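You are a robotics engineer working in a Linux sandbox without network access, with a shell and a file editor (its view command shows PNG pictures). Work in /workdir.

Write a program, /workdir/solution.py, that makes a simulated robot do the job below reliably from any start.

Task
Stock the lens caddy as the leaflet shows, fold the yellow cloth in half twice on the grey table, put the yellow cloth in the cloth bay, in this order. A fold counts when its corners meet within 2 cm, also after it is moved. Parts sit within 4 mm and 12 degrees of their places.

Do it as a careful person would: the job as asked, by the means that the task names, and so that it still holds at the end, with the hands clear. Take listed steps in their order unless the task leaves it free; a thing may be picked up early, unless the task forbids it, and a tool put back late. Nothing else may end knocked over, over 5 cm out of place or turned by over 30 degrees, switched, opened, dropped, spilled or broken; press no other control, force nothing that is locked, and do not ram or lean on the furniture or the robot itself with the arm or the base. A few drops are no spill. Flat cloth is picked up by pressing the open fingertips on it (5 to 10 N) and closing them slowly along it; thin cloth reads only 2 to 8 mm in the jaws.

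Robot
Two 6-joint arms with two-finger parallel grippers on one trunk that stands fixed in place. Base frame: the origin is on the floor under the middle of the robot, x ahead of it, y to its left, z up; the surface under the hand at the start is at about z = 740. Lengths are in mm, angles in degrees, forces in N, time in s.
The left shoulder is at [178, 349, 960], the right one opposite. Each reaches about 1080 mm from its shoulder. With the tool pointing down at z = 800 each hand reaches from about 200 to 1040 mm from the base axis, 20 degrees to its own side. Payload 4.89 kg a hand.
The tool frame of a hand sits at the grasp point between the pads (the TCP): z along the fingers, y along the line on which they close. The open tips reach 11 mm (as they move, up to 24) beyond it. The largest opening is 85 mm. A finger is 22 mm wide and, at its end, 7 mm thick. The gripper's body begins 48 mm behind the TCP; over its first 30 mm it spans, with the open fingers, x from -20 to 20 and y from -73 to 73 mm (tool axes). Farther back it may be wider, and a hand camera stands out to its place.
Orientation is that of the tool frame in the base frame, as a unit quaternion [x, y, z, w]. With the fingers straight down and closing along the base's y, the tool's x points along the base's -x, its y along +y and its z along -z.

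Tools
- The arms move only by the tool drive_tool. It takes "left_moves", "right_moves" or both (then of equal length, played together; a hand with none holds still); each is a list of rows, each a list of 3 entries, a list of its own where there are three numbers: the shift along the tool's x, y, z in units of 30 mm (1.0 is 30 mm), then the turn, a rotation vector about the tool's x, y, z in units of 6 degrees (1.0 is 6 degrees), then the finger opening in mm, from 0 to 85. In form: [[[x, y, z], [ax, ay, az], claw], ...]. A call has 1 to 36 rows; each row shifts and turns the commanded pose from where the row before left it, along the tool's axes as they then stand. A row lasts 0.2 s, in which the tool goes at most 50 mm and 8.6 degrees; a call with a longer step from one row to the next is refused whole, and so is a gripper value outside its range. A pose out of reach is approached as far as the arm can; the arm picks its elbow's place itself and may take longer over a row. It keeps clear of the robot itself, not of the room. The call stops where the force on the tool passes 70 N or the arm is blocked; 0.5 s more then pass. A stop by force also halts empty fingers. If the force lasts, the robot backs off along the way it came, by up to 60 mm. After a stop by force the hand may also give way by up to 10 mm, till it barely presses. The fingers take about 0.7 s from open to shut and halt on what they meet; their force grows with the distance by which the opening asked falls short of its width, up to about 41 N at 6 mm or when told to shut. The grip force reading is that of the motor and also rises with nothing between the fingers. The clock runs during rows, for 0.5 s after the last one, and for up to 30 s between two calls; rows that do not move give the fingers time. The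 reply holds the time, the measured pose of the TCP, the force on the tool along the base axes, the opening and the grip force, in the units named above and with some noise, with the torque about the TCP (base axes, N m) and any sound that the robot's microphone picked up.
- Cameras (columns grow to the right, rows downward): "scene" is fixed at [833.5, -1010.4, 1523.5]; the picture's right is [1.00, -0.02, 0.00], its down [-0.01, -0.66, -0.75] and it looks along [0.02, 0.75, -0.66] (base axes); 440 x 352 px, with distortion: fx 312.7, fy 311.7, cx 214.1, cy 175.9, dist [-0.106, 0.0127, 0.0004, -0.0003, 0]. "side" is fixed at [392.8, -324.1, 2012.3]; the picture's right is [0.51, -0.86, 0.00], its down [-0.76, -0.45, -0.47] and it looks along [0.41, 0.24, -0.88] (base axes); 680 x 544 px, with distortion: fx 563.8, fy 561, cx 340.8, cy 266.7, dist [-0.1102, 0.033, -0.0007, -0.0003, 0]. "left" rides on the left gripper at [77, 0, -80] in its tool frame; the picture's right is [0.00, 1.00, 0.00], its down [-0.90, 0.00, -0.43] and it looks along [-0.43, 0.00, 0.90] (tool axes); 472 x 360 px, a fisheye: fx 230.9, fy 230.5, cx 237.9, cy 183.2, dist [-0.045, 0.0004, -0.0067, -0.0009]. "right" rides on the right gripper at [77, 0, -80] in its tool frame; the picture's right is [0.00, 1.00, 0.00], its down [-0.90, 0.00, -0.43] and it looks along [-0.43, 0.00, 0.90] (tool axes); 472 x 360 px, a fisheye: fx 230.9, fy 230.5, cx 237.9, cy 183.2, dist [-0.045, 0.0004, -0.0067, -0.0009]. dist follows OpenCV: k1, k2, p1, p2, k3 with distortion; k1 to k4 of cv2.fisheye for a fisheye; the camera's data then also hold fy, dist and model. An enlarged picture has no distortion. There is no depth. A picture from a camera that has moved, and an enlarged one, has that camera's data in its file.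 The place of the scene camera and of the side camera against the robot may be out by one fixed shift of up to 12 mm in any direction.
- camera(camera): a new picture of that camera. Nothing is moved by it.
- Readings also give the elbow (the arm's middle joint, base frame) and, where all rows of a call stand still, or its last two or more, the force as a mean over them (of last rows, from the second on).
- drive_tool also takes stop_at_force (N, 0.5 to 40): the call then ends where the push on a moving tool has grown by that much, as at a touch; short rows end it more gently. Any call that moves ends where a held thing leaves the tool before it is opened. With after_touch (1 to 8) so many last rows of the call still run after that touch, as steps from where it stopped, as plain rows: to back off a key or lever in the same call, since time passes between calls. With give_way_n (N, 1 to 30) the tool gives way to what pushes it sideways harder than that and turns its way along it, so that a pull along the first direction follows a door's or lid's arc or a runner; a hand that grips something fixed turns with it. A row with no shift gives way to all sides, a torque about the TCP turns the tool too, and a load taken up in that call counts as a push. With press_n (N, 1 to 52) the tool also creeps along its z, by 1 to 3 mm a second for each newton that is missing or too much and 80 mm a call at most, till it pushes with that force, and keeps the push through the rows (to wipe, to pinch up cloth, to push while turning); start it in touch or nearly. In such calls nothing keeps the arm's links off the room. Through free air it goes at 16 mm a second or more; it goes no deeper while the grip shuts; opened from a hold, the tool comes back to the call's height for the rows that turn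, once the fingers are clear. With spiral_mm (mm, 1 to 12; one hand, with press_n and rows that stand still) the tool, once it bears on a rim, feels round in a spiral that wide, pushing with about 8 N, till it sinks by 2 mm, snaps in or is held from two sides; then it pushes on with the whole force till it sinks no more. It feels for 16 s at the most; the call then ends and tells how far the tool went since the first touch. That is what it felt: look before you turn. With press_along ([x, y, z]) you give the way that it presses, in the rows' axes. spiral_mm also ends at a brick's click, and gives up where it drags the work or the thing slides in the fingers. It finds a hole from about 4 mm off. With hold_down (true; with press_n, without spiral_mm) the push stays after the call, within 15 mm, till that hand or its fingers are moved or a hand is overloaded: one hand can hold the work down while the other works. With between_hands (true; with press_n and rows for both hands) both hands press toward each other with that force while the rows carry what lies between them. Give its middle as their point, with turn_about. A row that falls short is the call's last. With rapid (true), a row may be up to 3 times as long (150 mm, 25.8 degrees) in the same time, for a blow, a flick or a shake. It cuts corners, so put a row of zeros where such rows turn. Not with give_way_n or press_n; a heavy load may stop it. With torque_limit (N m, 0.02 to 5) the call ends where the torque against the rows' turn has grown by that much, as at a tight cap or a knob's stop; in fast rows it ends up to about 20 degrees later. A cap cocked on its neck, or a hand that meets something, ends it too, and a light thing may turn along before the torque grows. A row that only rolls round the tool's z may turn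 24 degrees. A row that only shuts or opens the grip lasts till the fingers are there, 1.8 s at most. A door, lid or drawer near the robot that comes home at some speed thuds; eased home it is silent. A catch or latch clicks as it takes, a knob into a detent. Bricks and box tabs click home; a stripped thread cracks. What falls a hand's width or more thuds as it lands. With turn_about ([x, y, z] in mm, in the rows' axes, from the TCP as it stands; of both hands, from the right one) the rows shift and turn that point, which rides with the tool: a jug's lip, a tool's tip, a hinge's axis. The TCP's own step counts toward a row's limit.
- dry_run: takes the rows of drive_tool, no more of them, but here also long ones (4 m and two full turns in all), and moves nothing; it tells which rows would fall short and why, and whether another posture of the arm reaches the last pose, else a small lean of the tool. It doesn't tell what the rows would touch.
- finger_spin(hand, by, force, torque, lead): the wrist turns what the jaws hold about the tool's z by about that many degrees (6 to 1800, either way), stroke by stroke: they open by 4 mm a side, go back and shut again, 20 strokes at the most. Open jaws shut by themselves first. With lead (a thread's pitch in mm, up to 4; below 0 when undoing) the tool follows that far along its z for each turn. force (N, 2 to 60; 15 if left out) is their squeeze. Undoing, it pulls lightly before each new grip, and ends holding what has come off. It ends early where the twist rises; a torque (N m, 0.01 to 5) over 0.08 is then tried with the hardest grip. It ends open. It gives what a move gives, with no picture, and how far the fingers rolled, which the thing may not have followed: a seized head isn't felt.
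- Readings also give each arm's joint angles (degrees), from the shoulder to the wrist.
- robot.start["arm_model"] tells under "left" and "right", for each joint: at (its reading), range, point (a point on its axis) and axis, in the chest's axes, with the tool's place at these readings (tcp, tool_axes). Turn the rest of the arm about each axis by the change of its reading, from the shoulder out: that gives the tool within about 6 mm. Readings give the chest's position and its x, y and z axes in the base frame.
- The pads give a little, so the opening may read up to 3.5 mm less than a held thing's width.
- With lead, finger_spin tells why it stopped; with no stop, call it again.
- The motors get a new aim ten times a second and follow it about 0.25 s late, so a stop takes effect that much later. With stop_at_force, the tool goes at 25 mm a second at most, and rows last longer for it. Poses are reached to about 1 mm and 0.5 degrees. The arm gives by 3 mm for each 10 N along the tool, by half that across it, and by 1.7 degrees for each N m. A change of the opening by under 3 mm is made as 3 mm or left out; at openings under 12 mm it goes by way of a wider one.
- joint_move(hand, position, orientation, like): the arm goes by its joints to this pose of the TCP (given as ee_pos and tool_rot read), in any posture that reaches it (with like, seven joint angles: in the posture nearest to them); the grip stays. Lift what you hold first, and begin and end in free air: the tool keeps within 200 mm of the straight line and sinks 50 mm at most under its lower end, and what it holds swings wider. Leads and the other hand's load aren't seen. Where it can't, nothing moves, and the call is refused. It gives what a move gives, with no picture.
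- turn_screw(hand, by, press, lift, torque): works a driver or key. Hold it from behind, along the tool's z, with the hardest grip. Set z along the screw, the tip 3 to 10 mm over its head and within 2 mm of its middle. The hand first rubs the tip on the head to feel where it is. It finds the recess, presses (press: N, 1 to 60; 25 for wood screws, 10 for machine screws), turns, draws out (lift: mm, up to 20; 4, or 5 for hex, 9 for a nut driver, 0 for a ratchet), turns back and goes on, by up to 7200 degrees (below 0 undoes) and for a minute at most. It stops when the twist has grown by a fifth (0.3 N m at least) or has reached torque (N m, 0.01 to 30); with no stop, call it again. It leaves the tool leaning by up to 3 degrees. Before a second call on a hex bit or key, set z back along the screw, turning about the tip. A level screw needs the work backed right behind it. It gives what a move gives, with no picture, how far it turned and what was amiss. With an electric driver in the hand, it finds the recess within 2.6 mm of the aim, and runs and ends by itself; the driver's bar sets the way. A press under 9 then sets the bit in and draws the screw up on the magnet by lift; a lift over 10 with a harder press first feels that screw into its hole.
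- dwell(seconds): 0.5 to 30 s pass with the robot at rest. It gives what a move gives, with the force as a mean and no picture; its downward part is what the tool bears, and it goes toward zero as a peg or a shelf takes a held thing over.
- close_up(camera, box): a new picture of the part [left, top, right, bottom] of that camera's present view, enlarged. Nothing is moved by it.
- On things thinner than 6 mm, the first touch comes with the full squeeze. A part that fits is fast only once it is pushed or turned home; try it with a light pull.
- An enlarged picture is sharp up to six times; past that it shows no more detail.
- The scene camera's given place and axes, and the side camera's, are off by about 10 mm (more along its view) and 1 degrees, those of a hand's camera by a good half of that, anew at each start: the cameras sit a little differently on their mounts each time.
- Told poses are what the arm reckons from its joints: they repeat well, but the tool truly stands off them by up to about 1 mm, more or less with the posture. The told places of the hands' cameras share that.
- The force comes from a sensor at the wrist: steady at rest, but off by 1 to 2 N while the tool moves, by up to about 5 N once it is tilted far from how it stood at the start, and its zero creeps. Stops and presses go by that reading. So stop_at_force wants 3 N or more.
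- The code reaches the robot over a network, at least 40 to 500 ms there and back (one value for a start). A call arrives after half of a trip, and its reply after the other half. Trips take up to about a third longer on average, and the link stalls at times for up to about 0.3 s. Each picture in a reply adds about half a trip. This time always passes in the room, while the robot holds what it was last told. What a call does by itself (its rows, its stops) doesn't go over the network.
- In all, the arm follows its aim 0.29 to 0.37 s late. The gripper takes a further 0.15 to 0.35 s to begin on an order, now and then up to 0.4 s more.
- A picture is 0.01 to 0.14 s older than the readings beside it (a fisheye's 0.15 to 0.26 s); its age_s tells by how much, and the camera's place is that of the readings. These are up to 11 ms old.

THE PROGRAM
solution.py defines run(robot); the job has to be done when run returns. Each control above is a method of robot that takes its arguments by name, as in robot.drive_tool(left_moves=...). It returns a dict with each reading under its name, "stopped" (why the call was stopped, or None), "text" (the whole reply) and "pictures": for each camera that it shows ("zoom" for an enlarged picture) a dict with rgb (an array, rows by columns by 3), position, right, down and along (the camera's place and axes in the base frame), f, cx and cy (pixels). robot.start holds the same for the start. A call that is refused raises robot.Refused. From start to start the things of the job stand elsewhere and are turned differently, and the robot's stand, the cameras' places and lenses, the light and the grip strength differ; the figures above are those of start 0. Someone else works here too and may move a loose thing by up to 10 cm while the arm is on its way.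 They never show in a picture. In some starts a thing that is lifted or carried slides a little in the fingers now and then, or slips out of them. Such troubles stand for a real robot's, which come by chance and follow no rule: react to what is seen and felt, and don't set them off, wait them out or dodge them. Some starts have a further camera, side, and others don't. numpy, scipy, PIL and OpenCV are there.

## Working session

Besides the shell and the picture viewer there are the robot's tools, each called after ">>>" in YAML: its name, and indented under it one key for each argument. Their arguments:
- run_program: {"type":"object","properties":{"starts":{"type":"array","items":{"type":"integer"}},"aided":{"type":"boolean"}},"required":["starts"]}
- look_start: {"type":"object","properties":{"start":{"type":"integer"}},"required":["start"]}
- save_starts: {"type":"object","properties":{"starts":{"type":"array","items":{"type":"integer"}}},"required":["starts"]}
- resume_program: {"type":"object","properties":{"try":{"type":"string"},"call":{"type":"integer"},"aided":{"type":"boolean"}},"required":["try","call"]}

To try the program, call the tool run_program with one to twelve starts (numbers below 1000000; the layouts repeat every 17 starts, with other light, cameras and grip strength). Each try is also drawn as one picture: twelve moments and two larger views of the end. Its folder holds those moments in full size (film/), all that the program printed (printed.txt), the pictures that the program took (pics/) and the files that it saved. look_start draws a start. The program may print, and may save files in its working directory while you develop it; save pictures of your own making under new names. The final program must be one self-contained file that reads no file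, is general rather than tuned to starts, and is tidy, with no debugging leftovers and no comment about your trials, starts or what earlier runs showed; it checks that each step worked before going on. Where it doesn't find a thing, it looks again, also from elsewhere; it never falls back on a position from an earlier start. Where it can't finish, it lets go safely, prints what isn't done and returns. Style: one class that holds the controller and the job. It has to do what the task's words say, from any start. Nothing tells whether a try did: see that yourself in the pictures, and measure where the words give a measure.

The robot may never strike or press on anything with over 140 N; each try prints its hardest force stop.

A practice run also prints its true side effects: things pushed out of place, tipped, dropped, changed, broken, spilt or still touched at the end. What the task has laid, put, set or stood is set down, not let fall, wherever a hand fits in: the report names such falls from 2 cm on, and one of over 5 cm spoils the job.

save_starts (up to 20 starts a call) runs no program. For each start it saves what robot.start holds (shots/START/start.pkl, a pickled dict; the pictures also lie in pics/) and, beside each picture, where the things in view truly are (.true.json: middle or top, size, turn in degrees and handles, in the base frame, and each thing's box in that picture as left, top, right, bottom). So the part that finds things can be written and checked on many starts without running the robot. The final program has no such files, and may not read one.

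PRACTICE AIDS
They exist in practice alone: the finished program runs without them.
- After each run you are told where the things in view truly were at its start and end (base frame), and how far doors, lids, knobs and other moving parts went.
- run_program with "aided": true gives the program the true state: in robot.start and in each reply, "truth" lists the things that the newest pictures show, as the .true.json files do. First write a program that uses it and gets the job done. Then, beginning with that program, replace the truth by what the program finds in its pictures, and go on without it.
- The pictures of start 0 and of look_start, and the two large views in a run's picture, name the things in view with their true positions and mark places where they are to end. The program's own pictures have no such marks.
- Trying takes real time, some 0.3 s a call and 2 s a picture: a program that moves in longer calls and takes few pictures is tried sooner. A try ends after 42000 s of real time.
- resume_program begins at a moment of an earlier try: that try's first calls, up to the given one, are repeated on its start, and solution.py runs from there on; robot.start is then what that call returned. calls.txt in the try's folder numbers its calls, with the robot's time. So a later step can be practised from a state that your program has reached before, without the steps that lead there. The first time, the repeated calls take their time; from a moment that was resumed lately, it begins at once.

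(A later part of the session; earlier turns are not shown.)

```bash
cd /workdir && cat src/70_fold* src/dev.py
```

```text
    # ------------------------------------------------- spreading and folding it

    @staticmethod
    def footprint(*corners):
        """Points all over a shape that is symmetric about the x axis, from the corners of one half."""
        return np.array([[x, share * y, 0] for first, second in zip(corners, corners[1:])
                         for x, y in np.linspace(first, second, 6) for share in np.linspace(-1, 1, 7)])

    def holds_on(self, cloth, trusted):
        """Places by which the cloth could be taken up, one or two each, with how true a corner each is; the best first."""
        corners = self.vertices(cloth)
        for corner in corners:
            place = corner["place"]
            diagonal = max(np.linalg.norm(other["place"] - place) for other in corners) > 1.27 * CLOTH
            known = [0.85 * trust for where, trust in trusted if np.linalg.norm(where[:2] - place) < 50 and corner["angle"] < 115]
            corner["trust"] = max(corner["clean"], 0.8 * diagonal * (corner["angle"] < 105), *known)
        holds = [(0.3 + 0.5 * corner["trust"] - abs(corner["angle"] - 80) / 400, [(corner["place"], corner["trust"])])
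                 for corner in corners]
        pairs = [[(one["place"], one["trust"]), (other["place"], other["trust"])] for one, other in combinations(corners, 2)]
        pairs += [[(corner["place"], corner["trust"]), (end, 0.0)] for corner in corners for end in corner["ends"]]
        for (first, trust), (second, more) in pairs:
            span = np.linalg.norm(first - second)
            straight = np.abs(self.mapped(cloth, "depth", np.linspace(first, second, 20))).max() < 16
            if 135 < span < 1.14 * CLOTH:
                holds.append((0.4 * (trust + more) + (0.42 if straight else 0.2) * min(1.0, span / (CLOTH - 15)),
                              [(first, trust), (second, more)]))
        self.note("corners", *[(c["place"].round().tolist(), int(c["angle"]), round(float(c["clean"]), 1), round(float(c["trust"]), 1)) for c in corners])
        return sorted(holds, key=lambda hold: -hold[0])

    def plan_hold(self, cloth, places):
        """The cost of pinching these places, the poses, the heading that the cloth trails, and each hand's place."""
        middle = np.mean(places, 0)
        way = self.unit(middle - cloth["middle"][:2])
        if len(places) == 1:
            choices = [{"right": places[0]}, {"left": places[0]}]
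        else:
            line = self.unit(places[0] - places[1])
            way = way - (way @ line) * line
            choices = [dict(zip(HANDS, order)) for order in (places, places[::-1])
                       if (order[0] - order[1]) @ [0, 1] > -0.3 * np.linalg.norm(order[0] - order[1])]
        plans = []
        for choice in choices:
            options = {hand: self.corner_options(hand, cloth, place, place - middle if len(places) > 1 else way)
                       for hand, place in choice.items()}
            cost, poses = self.easiest(options, (0, HOVER))
            if len(choice) > 1:
                cost += abs(self.wrap(self.heading(choice["left"] - choice["right"]) - 100)) / 4
            plans.append((cost + 30 * ("right" not in choice), poses, self.heading(way), choice))
        return min(plans, key=lambda plan: plan[0])

    def off_line(self, heading, wanted):
        """How far the line from the right hand to the left would be from a wanted one, at this heading."""
        return abs(heading + self.wrap(90 * self.pinched["left"]["side"] + self.facing, 90) - self.facing - wanted)

    def shake_out(self, cloth, trusted):
        """Takes the cloth up by its best corners and lays it out anew. Returns where it then has corners."""
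        best, poses = -np.inf, None
        for value, hold in self.holds_on(cloth, trusted):
            if value > best + 0.02:
                cost, *plan = self.plan_hold(cloth, [place for place, _ in hold])
                self.note("hold", value, cost, *[x for h in hold for x in (h[0].round(), float(h[1]))])
                if value - cost / 400 > best:
                    best, (poses, heading, places) = value - cost / 400, plan
                    trusts = {hand: trust for hand in places for place, trust in hold if place is places[hand]}
        if poses is None:
            raise self.Unfinished("the cloth lies out of reach")
        laid = False
        if self.pinch(cloth, poses, heading):
            middle, span = self.hold()
            over = np.r_[(middle[:2] + cloth["middle"][:2]) / 2, TABLE_Z + 1.2 * CLOTH]
            if len(poses) == 1:
                laid = (self.bring((over, heading, 0), step=30.0)
                        and self.lay(self.footprint((25, 20), (-225, 85), (-330, 25)),
                                     lambda heading: abs(self.wrap(heading + 90)) / 3))
            else:
                square = min(heading + np.arange(-180, 181, 5), key=lambda heading: self.off_line(heading, 90))
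                laid = (self.bring((over - 100 * UP, heading, span), (over, square, span), step=30.0, rest=3)
                        and self.stretch(1.3 * CLOTH)
                        and self.lay(self.footprint((25, 130), (-235, 130), (-290, 20)),
                                     lambda heading: self.off_line(heading, 90) / 3))
        trusted = [(self.tips(hand) + self.turn(self.facing).apply([12, 12 * side, 0]), trusts[hand])
                   for hand, (side, _) in self.pinched.items() if laid]
        near = self.hold()[0] - self.turn(self.facing).apply([130 * laid, 0, 0]) if self.pinched else cloth["middle"]
        if self.pinched:
            self.unpinch()
        return near, trusted

    def rectangle(self, cloth):
        """The middle, the half sides as vectors and the filled share of the least rectangle round the cloth."""
        corners = cv2.boxPoints(cv2.minAreaRect(cloth["outline"].astype(np.float32))).astype(float)
        sides = sorted([(corners[1] - corners[0]) / 2, (corners[2] - corners[1]) / 2], key=np.linalg.norm)
        return corners.mean(0), sides, cloth["area"] * CLOTH ** 2 / (4 * np.prod(np.linalg.norm(sides, axis=1)))

    def plan_edge(self, corners, back, grip):
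        """The cost, poses and slides of taking an edge by its two corners; back is the way from it into the cloth."""
        plans = []
        for left, right in (corners, corners[::-1]):
            line = self.unit(left - right)
            options, slides = {}, {}
            for hand, corner in zip(HANDS, (left, right)):
                axes = np.array([back, -SIDE[hand] * line])
                place, ridge, slides[hand] = (np.array(grip[key]) @ axes for key in ("place", "ridge", "slide"))
                options[hand] = self.ridge_options(hand, corner + place, ridge, grip["opening"])
            cost, poses = self.easiest(options, (0, HOVER)) if line[1] > -0.3 else (np.inf, None)
            plans.append((cost + abs(self.wrap(self.heading(line) - 90)) / 6, poses, slides))
        return min(plans, key=lambda plan: plan[0])

    def free_corners(self, beyond):
        """The corners of the cloth on the table, at least so far ahead of the hands, from right to left; or None."""
        turn, corners = self.turn(self.facing), []
        for hand in sorted(self.pinched, key=lambda hand: self.pinched[hand]["side"]):
            local = self.plane((beyond, -70), (220, 90), 1.0, 0) * [1, self.pinched[hand]["side"], 1]
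            grid = np.r_[self.tips(hand)[:2], TABLE_Z + 2] + turn.apply(local.reshape(-1, 3)).reshape(local.shape)
            picture = self.look(hand)
            mask = self.cloth_mask(picture, self.project(picture, grid), 300)
            if mask is None:
                return None
            ahead, aside = np.nonzero(mask)
            far = ahead + aside >= (ahead + aside).max() - 2
            corners.append(grid[ahead[far], aside[far], :2].mean(0))
            self.note("free", picture=picture, marks=np.r_[corners[-1], TABLE_Z + 2])
        self.dev_free(corners)
        return np.array(corners)

    def over_corners(self, corners, ear, span, *steps):
        """Stations at these steps ahead and up from where the held corners would lie on these."""
        heading = self.wrap(self.heading(corners[1] - corners[0]) - 90, self.facing)
        way = self.turn(heading).apply([1, 0, 0])
        return [(np.r_[corners.mean(0), TABLE_Z + up] + (ahead - ear) * way, heading, span) for ahead, up in steps]

    def fold(self, cloth, edges, grip, lines):
        """Folds the cloth in half. Returns the place near which it then lies.

        It is lifted by the corners of one of the edges, its free half is laid out on the table,
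        and the held corners are brought forward onto the free ones.
        """
        plans = [(*self.plan_edge(corners, back, grip), corners, back) for corners, back in edges]
        cost, poses, slides, corners, back = min(plans, key=lambda plan: plan[0])
        self.note("fold plan", [p[0] for p in plans], *(poses or {}).values())
        near = cloth["middle"]
        if poses is not None and self.pinch(cloth, poses, self.heading(-back), grip["opening"], slides):
            middle, span = self.hold()
            gathered = grip["opening"] * grip["slide"][0]
            ear, half = grip["place"][0] - gathered / 2, (CLOTH - gathered) / 2
            arm, side = half - ear, np.linalg.norm(corners[0] - corners[1]) / 2 + 5
            path = [(half + 65, half + arm + 15), (half + 25, half + arm - 10), (15, arm + 12), (-20, arm + 5), (0.25 * arm, 0.95 * arm), (arm, 14)]
            stations = self.plan_lay(self.footprint((ear + 30, side), (ear - 0.6 * CLOTH, side)),
                                     [(ahead - arm, up) for ahead, up in path], span,
                                     lambda heading: min(self.off_line(heading, line) for line in lines) / 3)
            peel = [(middle + np.r_[aback * back, up], self.facing, span) for aback, up in ((100, 130), (130, half + arm + 10))]
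            self.cl("taken")
            if stations is not None and self.bring(*peel, stations[0], step=28.0, rest=8) and self.dev_hang() and self.bring(*stations[1:5], step=16.0, rest=2):
                free = self.free_corners(35)
                self.note("target", self.over_corners(free, ear, span, (0, 14)), "planned", stations[-1], np.linalg.norm(free[1] - free[0]))
                self.bring(*self.over_corners(free, ear, span, (-0.25 * arm, 0.65 * arm), (6, 26)), step=12.0, rest=2)
                free = self.free_corners(-25)
                self.bring(*self.over_corners(free, ear, span, (5, 19), (0, 10)), step=6.0)
                self.cl("placed"); self.note("tips", self.tips("left"), self.tips("right"))
        if self.pinched:
            near = self.hold()[0] - self.turn(self.facing).apply([50, 0, 0])
            self.save(); self.unpinch(grip["release"])
        return near

    # DEV ONLY
    logf = None
    count = 0
    def note(self, *a, picture=None, shape=None, body=None, image=None, marks=None):
        import time
        if Job.logf is None:
            Job.logf = open("log.txt", "w"); Job.t0 = time.time()
        def f(x):
            if isinstance(x, (float, np.floating)): return "%.2f" % x
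            if isinstance(x, np.ndarray): return str(np.round(x.astype(float), 1).tolist()).replace(" ", "")
            return str(x)
        tag = ""
        if picture is not None or image is not None:
            Job.count += 1; tag = "n%03d" % Job.count
            im = image if image is not None else picture["rgb"].copy()
            im = np.ascontiguousarray(im)
            if shape is not None and body is not None:
                pts, _, _ = shape(picture, body)
                for u in self.project(picture, body[0] + body[1].apply(pts)):
                    if np.abs(u).max() < 5000: cv2.circle(im, (int(u[0] * 16), int(u[1] * 16)), 10, (255, 0, 255), -1, cv2.LINE_AA, 4)
            if marks is not None:
                for u in self.project(picture, np.asarray(marks, float).reshape(-1, 3)):
                    if np.abs(u).max() < 5000: cv2.circle(im, (int(u[0]), int(u[1])), 3, (255, 0, 0), 1)
            cv2.imwrite(tag + "_" + str(a[0]).replace(" ", "_")[:20] + ".jpg", im[..., ::-1], [1, 92])
        print("%5.0f %6.1f c%d" % (time.time() - Job.t0, self.now["time_s"], getattr(self.robot, "calls", 0)), tag, *map(f, a), file=Job.logf, flush=True)
    def keep(self, name, data):
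        import pickle
        def slim(x):
            if isinstance(x, dict): return {k: slim(v) for k, v in x.items() if k not in ("tone", "hsv", "open") and not isinstance(k, tuple)}
            if isinstance(x, (list, tuple)): return [slim(v) for v in x]
            return x
        Job.count += 1
        pickle.dump(slim(data), open("k%03d_%s.pkl" % (Job.count, name), "wb"))
    def truth(self, name):
        return getattr(self.robot, "seen", {}).get(name)


class Counted:
    def __init__(s, r):
        s.r, s.calls, s.start, s.Refused, s.seen = r, 0, r.start, r.Refused, {}
        s.take(r.start)
    def take(s, out):
        for t in out.get("truth") or []: s.seen[t["name"]] = t
    def __getattr__(s, k):
        def call(**kw):
            s.calls += 1; out = getattr(s.r, k)(**kw); s.take(out); return out
        return call



def _cl(s, tag=''):
    c = s.truth('yellow cloth')
    if not c: return None
    q = np.array(c['own_corners'])
    s.note('CL', tag, q.astype(int).tolist(), c['top_z'], c['lies_open'], 'sides', np.linalg.norm(q - np.roll(q, 1, 0), axis=1).round(), 'diag', np.linalg.norm(q[:2] - q[2:], axis=1).round())
    return q
def _shot(s, tag, centre, size=420, cams=('scene', 'side')):
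    for cam in cams:
        c = s.robot.start['pictures'].get(cam)
        if c is None: continue
        c = s.mounted(c, np.zeros(6)); u = s.project(c, np.array(centre, float)); k = size / 2 * c['f'] / np.linalg.norm(centre - c['eye'])
        H, W = c['rgb'].shape[:2]
        try: r = s.robot.close_up(camera=cam, box=[int(max(0, u[0] - k)), int(max(0, u[1] - k)), int(min(W, u[0] + k)), int(min(H, u[1] + k))])
        except s.robot.Refused: continue
        s.note(tag + '_' + cam, image=r['pictures']['zoom']['rgb'])
def _hang(s): s.cl('hang'); s.note('widths', s.width('left'), s.width('right')); s.shot('hang', s.hold()[0] - 100 * UP, 380, ('scene',)); return True
Job.cl, Job.shot, Job.dev_hang, Job.dev_laid = _cl, _shot, _hang, lambda s: s.cl('laid')
def _setup(s):
    tb = s.truth('grey table'); tc = np.array(tb.get('top', tb.get('centre')))[:2]
    s.table = np.array([tc - [242, 585], tc + [242, 585]]); cd = s.truth('lens caddy')
    s.caddy = np.r_[cd['centre'][:2], TABLE_Z], s.turn(cd['yaw'])
    s.parts = {n: (np.r_[s.truth(n)['centre'][:2], TABLE_Z], Rotation.identity()) for n in PARTS if s.truth(n)}
    def taken(g):
        t = (g[..., 0] > tc[0] + 47) & (g[..., 1] < tc[1] - 160) & (g[..., 0] < tc[0] + 242) & (g[..., 1] > tc[1] - 585)
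        return t
    s.map_room(taken, lambda p: np.minimum(265, (p[:, 0] - tc[0] - 40) * 1.5))
    g = s.plane(s.table[0] - 200, s.table[1] + 200, 4.0, TABLE_Z)
    for n, (f, _) in s.parts.items(): s.free = np.minimum(s.free, np.linalg.norm(g - f, axis=-1) - PARTS[n]['hole'][2] - 10)
Job.dev_setup = _setup
def _tq(s): return np.array(s.truth('yellow cloth')['own_corners'], float)
def _shake(s, way, amp, n, rows=1):
    out = {}
    for h in s.pinched:
        d = s.attitude(s.pose(h)).inv().apply(np.array(way, float) * amp) / 30
        row = lambda k: [(k * d / rows).tolist(), [0, 0, 0], 0.0]
        out[h] = [row(.5)] * rows + ([row(-1)] * rows + [row(1)] * rows) * n + [row(-.5)] * rows + [row(0)] * 6
    s.drive(out, rapid=True)
def _flip(s):
    s.facing += 180; s.pinched = {h: (-side, tw - 180, p) for h, (side, tw, p) in s.pinched.items()}
def _view(s, tag):
    c = s.see_cloth(np.array(s.truth('yellow cloth')['centre'])); return c, s.cl('STATE ' + tag)
Job.tq, Job.dev_shake, Job.dev_flip, Job.view = _tq, _shake, _flip, _view
KEEP = 'pinched facing opening mount skews grey table caddy parts stocked free clutter heap'.split()
def _save(s, **more):
    s.now = s.robot.dwell(seconds=0.5)
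    import pickle
    pickle.dump({**{k: getattr(s, k) for k in KEEP}, **more}, open('state_%.1f.pkl' % s.now['time_s'], 'wb')); s.note('SAVED')
def _load(s):
    import pickle, glob
    fs = sorted(f for dt in (0, -.1, -.2, -.3, -.4, -.5, -.6, -.7, -.8, -.9, -1.0) for f in glob.glob('/workdir/runs/*_start%d/state_%.1f.pkl' % (s.S, s.robot.t0 + dt)))
    if not fs: return False
    for k, v in pickle.load(open(fs[-1], 'rb')).items(): setattr(s, k, v)
    s.note('LOADED', fs[-1]); return True
Job.save, Job.load = _save, _load
def _grab(s, hand, centre, yaw, opening, force=7, drift=0.0, rate=5, lift=35, pitch=0, roll=0):
    """drift: share of half the closing by which the hand moves along its +y"""
    s.opening[hand] = float(opening)
    pose = np.array([0, 0, 0, yaw, pitch, roll], float)
    pose[:3] = np.r_[centre[:2], TABLE_Z] - s.attitude(pose).apply([np.clip(pitch / 2, -7, 7), 0, s.tip_length(opening) + 1.5])
    s.travel(hand, s.raised(pose, 25), height=810); s.go(hand, s.raised(pose, 2), step=5.0, stop_at_force=5)
    os_ = np.r_[opening, opening, np.arange(opening - rate, 0, -rate), 0, 0, 0]
    ch = -np.diff(os_, prepend=opening); s.opening[hand] = 0.0
    s.drive({hand: [[[0, drift * c / 60, 0], [0, 0, 0], float(o)] for o, c in zip(os_, ch)]}, press_n=force)
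    w = s.width(hand); z = s.tips(hand)[2]
    s.go(hand, s.raised(s.pose(hand), lift), step=8.0, rest=1)
    return w, s.width(hand), z
def _drop(s, hand, opening, drift=0.0, force=4):
    s.go(hand, s.raised(s.pose(hand), TABLE_Z + 14 - s.tips(hand)[2]), step=10.)
    s.go(hand, s.raised(s.pose(hand), -10), step=5.0, stop_at_force=4)
    os_ = np.r_[0, 0, np.arange(12, opening + 1, 5), opening, opening]; ch = -np.diff(os_, prepend=0); s.opening[hand] = float(opening)
    s.drive({hand: [[[0, drift * c / 60, 0], [0, 0, 0], float(o)] for o, c in zip(os_, ch)]}, press_n=force)
    s.go(hand, s.raised(s.pose(hand), 35), step=12.0); s.pinched = {}
Job.grab, Job.drop = _grab, _drop

def _free(s, corners):
    q = s.cl('look'); s.note('free corners', *corners, 'err', *[(q[np.linalg.norm(q[:, :2] - c, axis=1).argmin()] - np.r_[c, 740]) for c in corners])
    s.shot('apex', s.hold()[0] - 40 * UP, 380, ('scene',))
Job.dev_free = _free
def _edges(s, cloth, both=False):
    mid, (short, long_), fill = s.rectangle(cloth); s.note('rect', mid, short, long_, fill)
    V = [c['place'] for c in s.vertices(cloth)]
    near = lambda p: min(V, key=lambda v: np.linalg.norm(v - p))
    out = []
    for sh, lo in ((short, long_), (long_, short))[:1 + both]:
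        for k in (1, -1):
            cs = np.array([near(mid + k * lo + sh), near(mid + k * lo - sh)]); far = np.array([near(mid - k * lo + sh), near(mid - k * lo - sh)])
            u = s.unit(cs[0] - cs[1]); b = np.array([-u[1], u[0]]); b *= np.sign(b @ (-k * lo))
            out.append((cs, b, far))
    return out
def _over(s, cloth, edges, grip, short=0, top=0, pick=None):
    plans = [(*s.plan_edge(c, b, grip), c, b, f) for c, b, f in edges]
    cost, poses, slides, corners, back, far = min(plans, key=lambda p: p[0]) if pick is None else plans[pick]
    s.note('plans', [p[0] for p in plans], corners, far)
    if not s.pinch(cloth, poses, s.heading(-back), grip['opening'], slides): raise s.Unfinished('pinch')
    middle, span = s.hold(); inset = (middle[:2] - corners.mean(0)) @ back; s.cl('taken'); s.note('inset', inset, span, s.width('left'), s.width('right'))
    for h in HANDS: s.note('taken', picture=s.look(h))
    s.save()
    across = s.turn(s.facing).apply([0, 1, 0])[:2]; far = sorted(far, key=lambda t: t @ across)
    heading = s.wrap(s.heading(far[1] - far[0]) - 90, s.facing); way = s.turn(heading).apply([1, 0, 0])
    end = np.r_[np.mean(far, 0), TABLE_Z + 14 + top] + (inset - short) * way
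    arm = CLOTH / 2 - inset
    st = [(middle + (end - middle) * k + np.array([0, 0, z * arm - 14]), s.facing + k * (heading - s.facing), span) for k, z in ((.2, .6), (.5, .8), (.8, .6))]
    s.bring(*st[:2], step=14.0, rest=1); s.cl('apex'); s.shot('apex', s.hold()[0] - 40 * UP, 300, ('scene',))
    s.bring(st[2], (end, heading, span), step=14.0, rest=2); s.cl('placed'); s.note('end', end, s.width('left'), s.width('right')); s.shot('placed', s.hold()[0], 300, ('scene',))
    for h in HANDS: s.note('placed', picture=s.look(h))
    s.save()
    for g in s.pinched.values(): g['slide'] = -g['slide']
    s.unpinch()
Job.dev_edges, Job.over = _edges, _over
def _adopt(s, facing, opening, slide=-1):
    s.facing = facing; way = s.turn(facing).apply([1, 0, 0]); across = s.turn(facing).apply([0, 1, 0]); mid = (s.tips('left') + s.tips('right')) / 2
    s.pinched = {h: dict(side=np.sign((s.tips(h) - mid) @ across), twist=s.pose(h)[3] - facing, pitch=s.pose(h)[4], opening=opening, slide=s.turn(-s.pose(h)[3]).apply(slide * way)) for h in HANDS}
    s.opening = {h: 0.0 for h in HANDS}
def _rel(s, tag):
    way, across = s.turn(s.facing).apply([[1, 0, 0], [0, 1, 0]]); q = s.tq() - s.dev_o
    s.note(tag, 'along', q @ way, 'across', q @ across, 'z', q[:, 2], *[x for h in HANDS for x in (h[0], np.r_[(s.tips(h) - s.dev_o) @ way, s.pose(h)[2] - 740, s.width(h)], 'F', np.array([np.array(s.now[h + '_force']) @ v for v in (way, across, UP)]), 'M %.3f' % (np.array(s.now[h + '_moment']) @ across))])
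Job.adopt, Job.rel = _adopt, _rel
def _carry(s, cloth, corner, opening=75.0, at=65, hand='left'):
    mid, sides, fill = s.rectangle(cloth); inward = s.unit(mid - corner)
    cost, poses = s.easiest({hand: s.ridge_options(hand, corner + at * inward, inward, opening)}, (0, HOVER))
    ok = s.pinch(cloth, poses, s.heading(-inward), opening, {hand: np.zeros(2)}); s.cl('taken')
    m = s.hold()[0]; off = (mid - m[:2]) @ inward
    s.bring((m + 110 * UP, s.facing, 0), step=15.0, rest=3); s.cl('lifted'); s.note('width', s.width(hand)); s.shot('lifted', s.hold()[0] - 30 * UP, 260)
    bay = s.caddy[0] + s.caddy[1].apply(BAY_MIDDLE); yaw = s.heading(s.caddy[1].apply([1, 0, 0])); plans = []
    for k in range(4):
        h = s.wrap(yaw + 45 + 90 * k, s.facing); end = bay + off * s.turn(h).apply([1, 0, 0])
        plans.append((s.stance(end + 10 * UP, h, 0)[0] + abs(h - s.facing) / 20, h, end))
    _, h, end = min(plans, key=lambda p: p[0]); way = s.turn(h).apply([1, 0, 0]); s.note('bay plans', [p[:2] for p in plans])
    s.bring((end - 25 * way + 125 * UP, h, 0), step=25.0, rest=3); s.cl('over bay'); s.shot('over', s.hold()[0] - 50 * UP, 300, ('scene',))
    s.bring((end - 25 * way + 70 * UP, h, 0), (end + 12 * UP, h, 0), step=12.0, rest=1); s.cl('in bay'); s.shot('in', s.hold()[0], 300, ('scene',)); s.save()
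    s.unpinch(True, bay[2])
Job.carry = _carry
```

```bash
cd /workdir && cat cx.py e10.py t23.py ex_stock.py build.sh mock.py ed.py devlib.py
```

```text
def run(robot):
    import os, re, pickle, json, glob
    r = Counted(robot)
    m = re.search(r'start(\d+)', os.getcwd()); S = int(m.group(1)) if m else -1
    resumed = 'arm_model' not in robot.start or robot.start.get('time_s', 0) > 1
    if resumed:
        now = robot.start; r.t0 = now.get('time_s', 0)
        if S < 0:
            S = FORCE_START
        r.start = pickle.load(open('/workdir/shots/%d/start.pkl' % (S % 17), 'rb'))
        seen = {}
        for f in glob.glob('/workdir/shots/%d/pics/*.true.json' % (S % 17)):
            for t in json.load(open(f))['things']: seen[t['name']] = t
        r.seen = {**seen, **r.seen}
    s = Job(r); s.S = S; s.resumed = resumed
    if resumed:
        s.now = now if 'left_ee_pos' in now else r.dwell(seconds=0.5)
        s.opening = {h: (0.0 if s.width(h) < 12 else float(min(85, round(s.width(h))))) for h in HANDS}
    s.note('cwd', os.getcwd(), resumed, list(robot.start)[:8])
    try: main(s)
    except Job.Unfinished as e: s.note('UNFINISHED', e)
    except Exception as e:
        import traceback; s.note('CRASH', traceback.format_exc())
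FORCE_START = 2
def halve(s, cloth, places, line, opening, half, drag=30, sign=1, tag=''):
    mid = np.mean(list(places.values()), 0)
    inward = {h: (s.unit(mid - p) if len(places) > 1 else line) for h, p in places.items()}
    cost, poses = s.easiest({h: s.ridge_options(h, p, inward[h], opening) for h, p in places.items()}, (0, HOVER))
    heading = s.heading(line) - 90 * sign; way = s.turn(heading).apply([1, 0, 0])
    s.note('poses', cost, *poses.values(), 'heading', heading)
    if not s.pinch(cloth, poses, heading, opening, {h: np.zeros(2) for h in poses}): raise s.Unfinished('pinch')
    s.dev_o = np.r_[mid, 740]; s.rel('taken'); m, span = s.hold(); m[2] = TABLE_Z
    L = half - opening / 2
    s.bring((m + (L + 25) * UP, heading, span), step=14.0, rest=3); s.rel('hang'); s.shot(tag + 'hang', s.hold()[0] - 50 * UP, 340, ('scene',))
    end = m + L / 2 * way
    s.bring((end - (L + drag + 20) * way + (L + 20) * UP, heading, span), step=14.0, rest=4); s.rel('back'); s.save()
    s.bring((end - 25 * way + 30 * UP, heading, span), (end + 12 * UP, heading, span), step=12.0, rest=2); s.rel('laid'); s.shot(tag + 'laid', s.hold()[0] - 40 * way, 320, ('scene',))
    release(s); s.rel('off')
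    return heading
def release(s):
    hands = list(s.pinched); m = s.hold()[0]
    s.jaws({h: 30.0 for h in hands}, 5)
    s.move({h: [s.raised(s.pose(h), 45)] for h in hands}, step=10.0, rest=1); s.pinched = {}
    s.move({h: [s.outside(h, s.pose(h), m, 40)] for h in hands}, step=25.0)
def stow(s, cloth, heading, opening=55.0, hand='left'):
    mid, (a, b), fill = s.rectangle(cloth); s.note('rect', mid, a, b, fill)
    out = max((a, -a, b, -b), key=lambda v: s.unit(v) @ s.turn(heading).apply([1, 0, 0])[:2]); u = s.unit(out); heading = s.heading(u)
    cost, poses = s.easiest({hand: [(c - 12 * (i >= 11), p) for i, (c, p) in enumerate(s.ridge_options(hand, mid + out - (opening / 2 - 10) * u, np.array([-u[1], u[0]]), opening))]}, (0, HOVER))
    s.note('poses', cost, *poses.values())
    if not s.pinch(cloth, poses, heading, opening, {hand: -u}): raise s.Unfinished('pinch')
    s.dev_o = np.r_[mid, 740]; s.rel('taken'); m = s.hold()[0]; m[2] = TABLE_Z; s.shot('taken', m, 200)
    L = (m[:2] - mid + out) @ u
    s.bring((m + np.r_[-0.3 * L * u, 0.7 * L], heading, 0), (m + np.r_[-0.5 * L * u, L + 70], heading, 0), step=14.0, rest=3); s.rel('hang'); s.note('L', L); s.shot('hang', s.hold()[0] - 50 * UP, 260, ('scene',))
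    bay = s.caddy[0] + s.caddy[1].apply(BAY_MIDDLE); yaw = s.heading(s.caddy[1].apply([1, 0, 0])); plans = []
    for k in range(4):
        h = s.wrap(yaw + 90 * k, s.facing); way = s.turn(h).apply([1, 0, 0])
        st = [(bay + (x - 66) * way + z * UP, h, 0) for x, z in ((0, L + 60), (0, L + 14), (30, L - 10), (0.75 * L + 5, 0.45 * L), (L + 6, 12))]
        plans.append((sum(s.stance(*x)[0] for x in st) / 3 + abs(h - s.facing) / 20, h, st))
    _, h, st = min(plans, key=lambda p: p[0]); s.note('bay plans', [p[:2] for p in plans]); s.dev_o = bay
    s.bring(st[0], step=25.0, rest=5); s.rel('over'); s.save()
    s.bring(*st[1:], step=10.0, rest=2); s.rel('in'); s.shot('in', bay + 20 * UP, 260)
    release(s); s.rel('off'); s.park(hand); s.shot('end', bay, 260)
def main(s):
    s.load(); s.unshifted = lambda *a: True
    if not s.table is not None: s.dev_setup()
    cloth, q = s.view('0')
    mid, sides, fill = s.rectangle(cloth); V = [c['place'] for c in s.vertices(cloth)]
    near = lambda p: min(V, key=lambda v: np.linalg.norm(v - p))
    lo, sh = sorted(sides, key=lambda v: -abs(s.unit(v)[1])); lo = lo * np.sign(lo[1])
    ends = [(near(mid + k * lo + sh) + near(mid + k * lo - sh)) / 2 for k in (1, -1)]; line = s.unit(ends[0] - ends[1]); s.note('ends', *ends, 'rect', mid, lo, sh, fill)
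    halve(s, cloth, {'left': ends[0] - 22 * line, 'right': ends[1] + 22 * line}, line, 40.0, np.linalg.norm(sh), tag='1')
    cloth, q = s.view('1'); s.save()
    mid, (short, long_), fill = s.rectangle(cloth); s.note('rect', mid, short, long_, fill, 'true mid of corners', q.mean(0))
    h = halve(s, cloth, {'right': mid}, s.unit(short), 60.0, np.linalg.norm(long_), tag='2')
    cloth, q = s.view('2'); s.save()
    stow(s, cloth, h); s.cl('END')
from devlib import *
import time
j=job(0); ims=[]
def relief(pics,mid,zs=np.arange(-14,50,1.5),size=150,win=4.0):
    gs=[]
    for p in pics:
        g=np.log(p['rgb'][...,:2].astype(np.float32).mean(-1)+8); gs.append(g)
    cost=[]
    for z in zs:
        g=j.plane(mid-size,mid+size,1.,740+z); W=[]
        for p,im in zip(pics,gs):
            w=j.sample(im,j.project(p,g)); w=cv2.GaussianBlur(w,(0,0),1.0)-cv2.GaussianBlur(w,(0,0),3.5); W.append(w/np.sqrt(cv2.GaussianBlur(w*w,(0,0),3)+1e-6))
        W=np.array(W); cost.append(cv2.GaussianBlur(W.var(0),(0,0),win))
    cost=np.array(cost); k=np.clip(cost.argmin(0),1,len(zs)-2); a,b,c=(np.take_along_axis(cost,(k+d)[None],0)[0] for d in (-1,0,1))
    return zs[k]+(zs[1]-zs[0])*np.clip((a-c)/(2*np.maximum(a+c-2*b,1e-6)),-1,1),b
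for S in (0,2,4,8,10,14):
    for f in sorted(glob.glob(f'runs/039_start{S}/k*_stereo.pkl')):
        d=pickle.load(open(f,'rb')); pics=d['p']; mid=np.r_[d['t']['centre'][:2],742.]; t=time.time()
        z,c=relief(pics,mid); print(S,pics[1]['rgb'].shape,round(pics[1]['f']),pics[1].get('model'),round(time.time()-t,1),np.median(c).round(2))
        if 'k001' in f: g=j.plane(mid-150,mid+150,1.,742); ims.append(np.clip(j.sample(pics[1]['rgb'],j.project(pics[1],g)),0,255).astype(np.uint8))
        ims.append(cv2.applyColorMap(np.clip((z+14)*4,0,255).astype(np.uint8),cv2.COLORMAP_TURBO)[...,::-1])
grid(ims,6)
def run(robot):
    j = Job(Counted(robot))
    try:
        pics = j.survey('right', [(560,-400,0),(820,-330,26)])
        j.park('right')
        pics += j.survey('left', [(560,30,0),(560,330,0),(840,330,26),(840,30,26)])
        j.table=j.spot_table(pics); j.note('table',j.table)
        j.find_things()
        rng=np.random.default_rng(int(j.caddy[0][0]))
        drop=list(rng.choice(list(PARTS),2,replace=False))
        for n in PARTS:
            if n in drop and j.pick(n):
                p=j.pose('left'); q=p.copy(); q[:2]+=(j.hole(n)-p[:3])[:2]*rng.choice([.2,.5,.9]); q[4]+=rng.choice([-12,12])
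                j.go('left',q); j.jaws({'left':85.},8); j.held=None; j.note('DROPPED',n); j.parts.pop(n)
            j.note('RESULT',n,j.stock(n))
        j.park('left')
    except Job.Unfinished as e:
        j.note('UNFINISHED',e)
#!/bin/bash
# dev build: ./build.sh main.py
cd /workdir; cat src/[0-9]*.py src/dev.py > lib.py; cat lib.py $1 > solution.py; python3 -m py_compile solution.py && date
from devlib import *
import json, time
class Mock:
    Refused=Exception
    def __init__(s,n):
        s.start=dict(pickle.load(open(f'/workdir/shots/{n%17}/start.pkl','rb'))); T={}
        for f in glob.glob(f'/workdir/shots/{n%17}/pics/*.true.json'):
            t=json.load(open(f)); t=t if isinstance(t,list) else t.get('things',t)
            for x in t: T[x['name']]=x
        s.seen=T; s.now=dict(s.start); s.calls=0; s.job=None; s.worst=[99,99,99]
    def drive_tool(s,**k):
        s.calls+=1; now=dict(s.now,stopped=None,text='')
        n=len(k.get('left_moves') or k['right_moves']); assert 1<=n<=36
        for i in range(n):
            for h in HANDS:
                if h+'_moves' in k:
                    assert len(k[h+'_moves'])==n
                    d,a,g=k[h+'_moves'][i]; assert np.linalg.norm(d)*30<=50 and np.linalg.norm(a)*6<=8.6,(d,a)
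                    R=Rotation.from_quat(now[h+'_tool_rot']); now[h+'_ee_pos']=now[h+'_ee_pos']+R.apply(np.array(d)*30.); now[h+'_tool_rot']=(R*Rotation.from_rotvec(np.array(a)*6.,degrees=True)).as_quat(); now[h+'_gripper_width']=max(g,1.5)
            j=s.job; P={h:j.pose_of(h,now[h+'_ee_pos'],Rotation.from_quat(now[h+'_tool_rot'])) for h in HANDS}; B={h:j.limbs(h,P[h]) for h in HANDS}
            s.worst=np.minimum(s.worst,[j.apart(*B.values()),min(j.apart(b,j.clutter) for b in B.values()),min(j.spare_reach(h,P[h]) for h in HANDS)])
            now['time_s']+=.2
            if k.get('stop_at_force')==3.5 and np.linalg.norm(now['left_ee_pos']-now['right_ee_pos'])>225: now['stopped']='force'; break
        now['time_s']+=.8; s.now=now; return now
def mjob(n,verbose=False,stocked=True):
    r=Mock(n); j=Job(r); r.job=j
    j.note=(lambda *a,**k:print(*[np.round(x,1) if isinstance(x,(float,np.ndarray)) else x for x in a])) if verbose else (lambda *a,**k:None); j.keep=lambda *a,**k:None
    if stocked:
        cd=r.seen['lens caddy']
        for nm,p in PARTS.items(): r.seen[nm]=dict(centre=np.array(cd['centre'])+j.turn(cd['yaw']).apply([*p['hole'][:2],0]))
    j.dev_setup(); j.unshifted=lambda *a:True; j.dev_hang=j.dev_laid=lambda:None; j.park('left'); j.park('right'); r.worst=[99,99,99]
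    return j
def synth(j,poly):
    poly=np.array(poly,float)[:,:2]; mid=np.r_[poly.mean(0),742.]; g=j.plane(mid-280,mid+280,1.,742)
    m=np.zeros(g.shape[:2],np.uint8); cv2.fillPoly(m,[np.round(poly-g[0,0,:2])[:,::-1].astype(np.int32)],1); m=m>0
    o=np.concatenate([np.linspace(a,b,int(np.linalg.norm(a-b)),endpoint=False) for a,b in zip(poly,np.roll(poly,-1,0))])
    return dict(origin=g[0,0,:2],depth=ndimage.distance_transform_edt(m)-ndimage.distance_transform_edt(~m),rough=0.*m,outline=o,middle=g[m].mean(0),area=m.sum()/62500,whole=True)
def spy(j):
    u=j.unpinch
    def f(): j.last=(j.hold(),j.facing); u()
    j.unpinch=f
def laid(j,pts):
    (m,sp),h=j.last; return m[:2]+j.turn(h).apply(np.c_[pts,np.zeros(len(pts))])[:,:2]
if __name__=='__main__':
  for n in map(int,sys.argv[2:]):
    j=mjob(n,sys.argv[1]=='v'); spy(j); t=time.time(); out=[]
    def rep(tag): (m,sp),h=j.last; out.append('%s %s h%d w%s'%(tag,m[:2].astype(int),h,np.array(j.robot.worst).astype(int))); j.robot.worst=[99,99,99]
    c=np.array(j.robot.seen['yellow cloth']['centre'])[:2]
    j.shake_out(synth(j,c+[[0,-120],[35,-80],[35,40],[0,110],[-35,40],[-35,-80]]),[]); rep('one')
    j.shake_out(synth(j,laid(j,[[20,0],[-225,80],[-260,30],[-330,0],[-260,-40],[-200,-60]])),[]); rep('two')
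    j.shake_out(synth(j,laid(j,[[15,125],[-235,125],[-235,-125],[-100,-125],[15,-60]])),[]); rep('two')
    cl=synth(j,laid(j,[[15,125],[-235,125],[-235,-125],[15,-125]])); middle,sides,_=j.rectangle(cl)
    j.fold(cl,[np.array([middle+d,middle-d]) for d in sides],125,(45,135)); rep('f1')
    cl=synth(j,laid(j,[[10,125],[-115,125],[-115,-125],[10,-125]])); middle,sides,_=j.rectangle(cl)
    j.fold(cl,[np.array([middle+sides[0],middle-sides[0]])],125,(90,)); rep('f2')
    print(n,j.table[0].astype(int),'cpu %d sim %d'%(time.time()-t,j.now['time_s']),*out,sep=' | ')
import re
def sub(f,a,b):
    f='/workdir/src/'+f; s=open(f).read(); assert s.count(a)==1,(f,a,s.count(a)); open(f,'w').write(s.replace(a,b))
def cut(name):
    """remove a method from whichever file has it; returns (file, position)"""
    import glob
    for f in glob.glob('/workdir/src/[0-9]*.py'):
        s=open(f).read(); m=re.search(r'(    @staticmethod\n)?    def '+name+r'\(.*?\n\n(?=    (def |@|# -)|\Z)',s,re.S)
        if m: open(f,'w').write(s[:m.start()]+s[m.end():]); return f,m.start()
    raise KeyError(name)
def put(name,text):
    f,i=cut(name); s=open(f).read(); open(f,'w').write(s[:i]+text.strip('\n')+'\n\n'+s[i:])
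import pickle,glob,sys
from lib import *
np.set_printoptions(precision=2,suppress=True,linewidth=200)
def job(s=0):
    class R: Refused=Exception
    r=R(); r.start=pickle.load(open(f'/workdir/shots/{s%17}/start.pkl','rb')); j=Job(r); j.note=lambda *a,**k:None; j.keep=lambda *a,**k:None; return j
def redevelop(j,pic,opening=85,mount=None):
    h=pic['hand']
    if mount is not None: j.mount[h]=np.array(mount)
    A=np.array([pic['right'],pic['down'],pic['along']]).T
    A0=np.array([[0,1,0],[-.9031,0,-.4294],[-.4294,0,.9031]]).T
    R=Rotation.from_matrix(A@A0.T); p=pic['position']-R.apply(CAMERA_PLACE)
    y,pi,ro=(R*FINGERS_DOWN.inv()).as_euler('ZYX',degrees=True); j.skews[h]=[]
    return j.develop(h,{k:v for k,v in pic.items() if k not in ('eye','axes')},np.r_[p,y,-pi,ro],pic.get('opening',opening))
def draw(j,pic,shape,body,k=1):
    im=cv2.resize(pic['rgb'],None,fx=k,fy=k,interpolation=cv2.INTER_CUBIC); pts,_,_=shape(pic,body)
    for u in (j.project(pic,body[0]+body[1].apply(pts))+.5)*k-.5: cv2.circle(im,(int(u[0]*16),int(u[1]*16)),14,(255,0,255),-1,cv2.LINE_AA,4)
    return im
def grid(ims,cols,out='/tmp/a.png'):
    ims=list(ims); H=max(i.shape[0] for i in ims); W=max(i.shape[1] for i in ims)
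    ims=[cv2.copyMakeBorder(np.ascontiguousarray(i),0,H-i.shape[0],0,W-i.shape[1],0) for i in ims]
    while len(ims)%cols: ims.append(ims[0]*0)
    cv2.imwrite(out,np.vstack([np.hstack(ims[i:i+cols]) for i in range(0,len(ims),cols)])[...,::-1])
```

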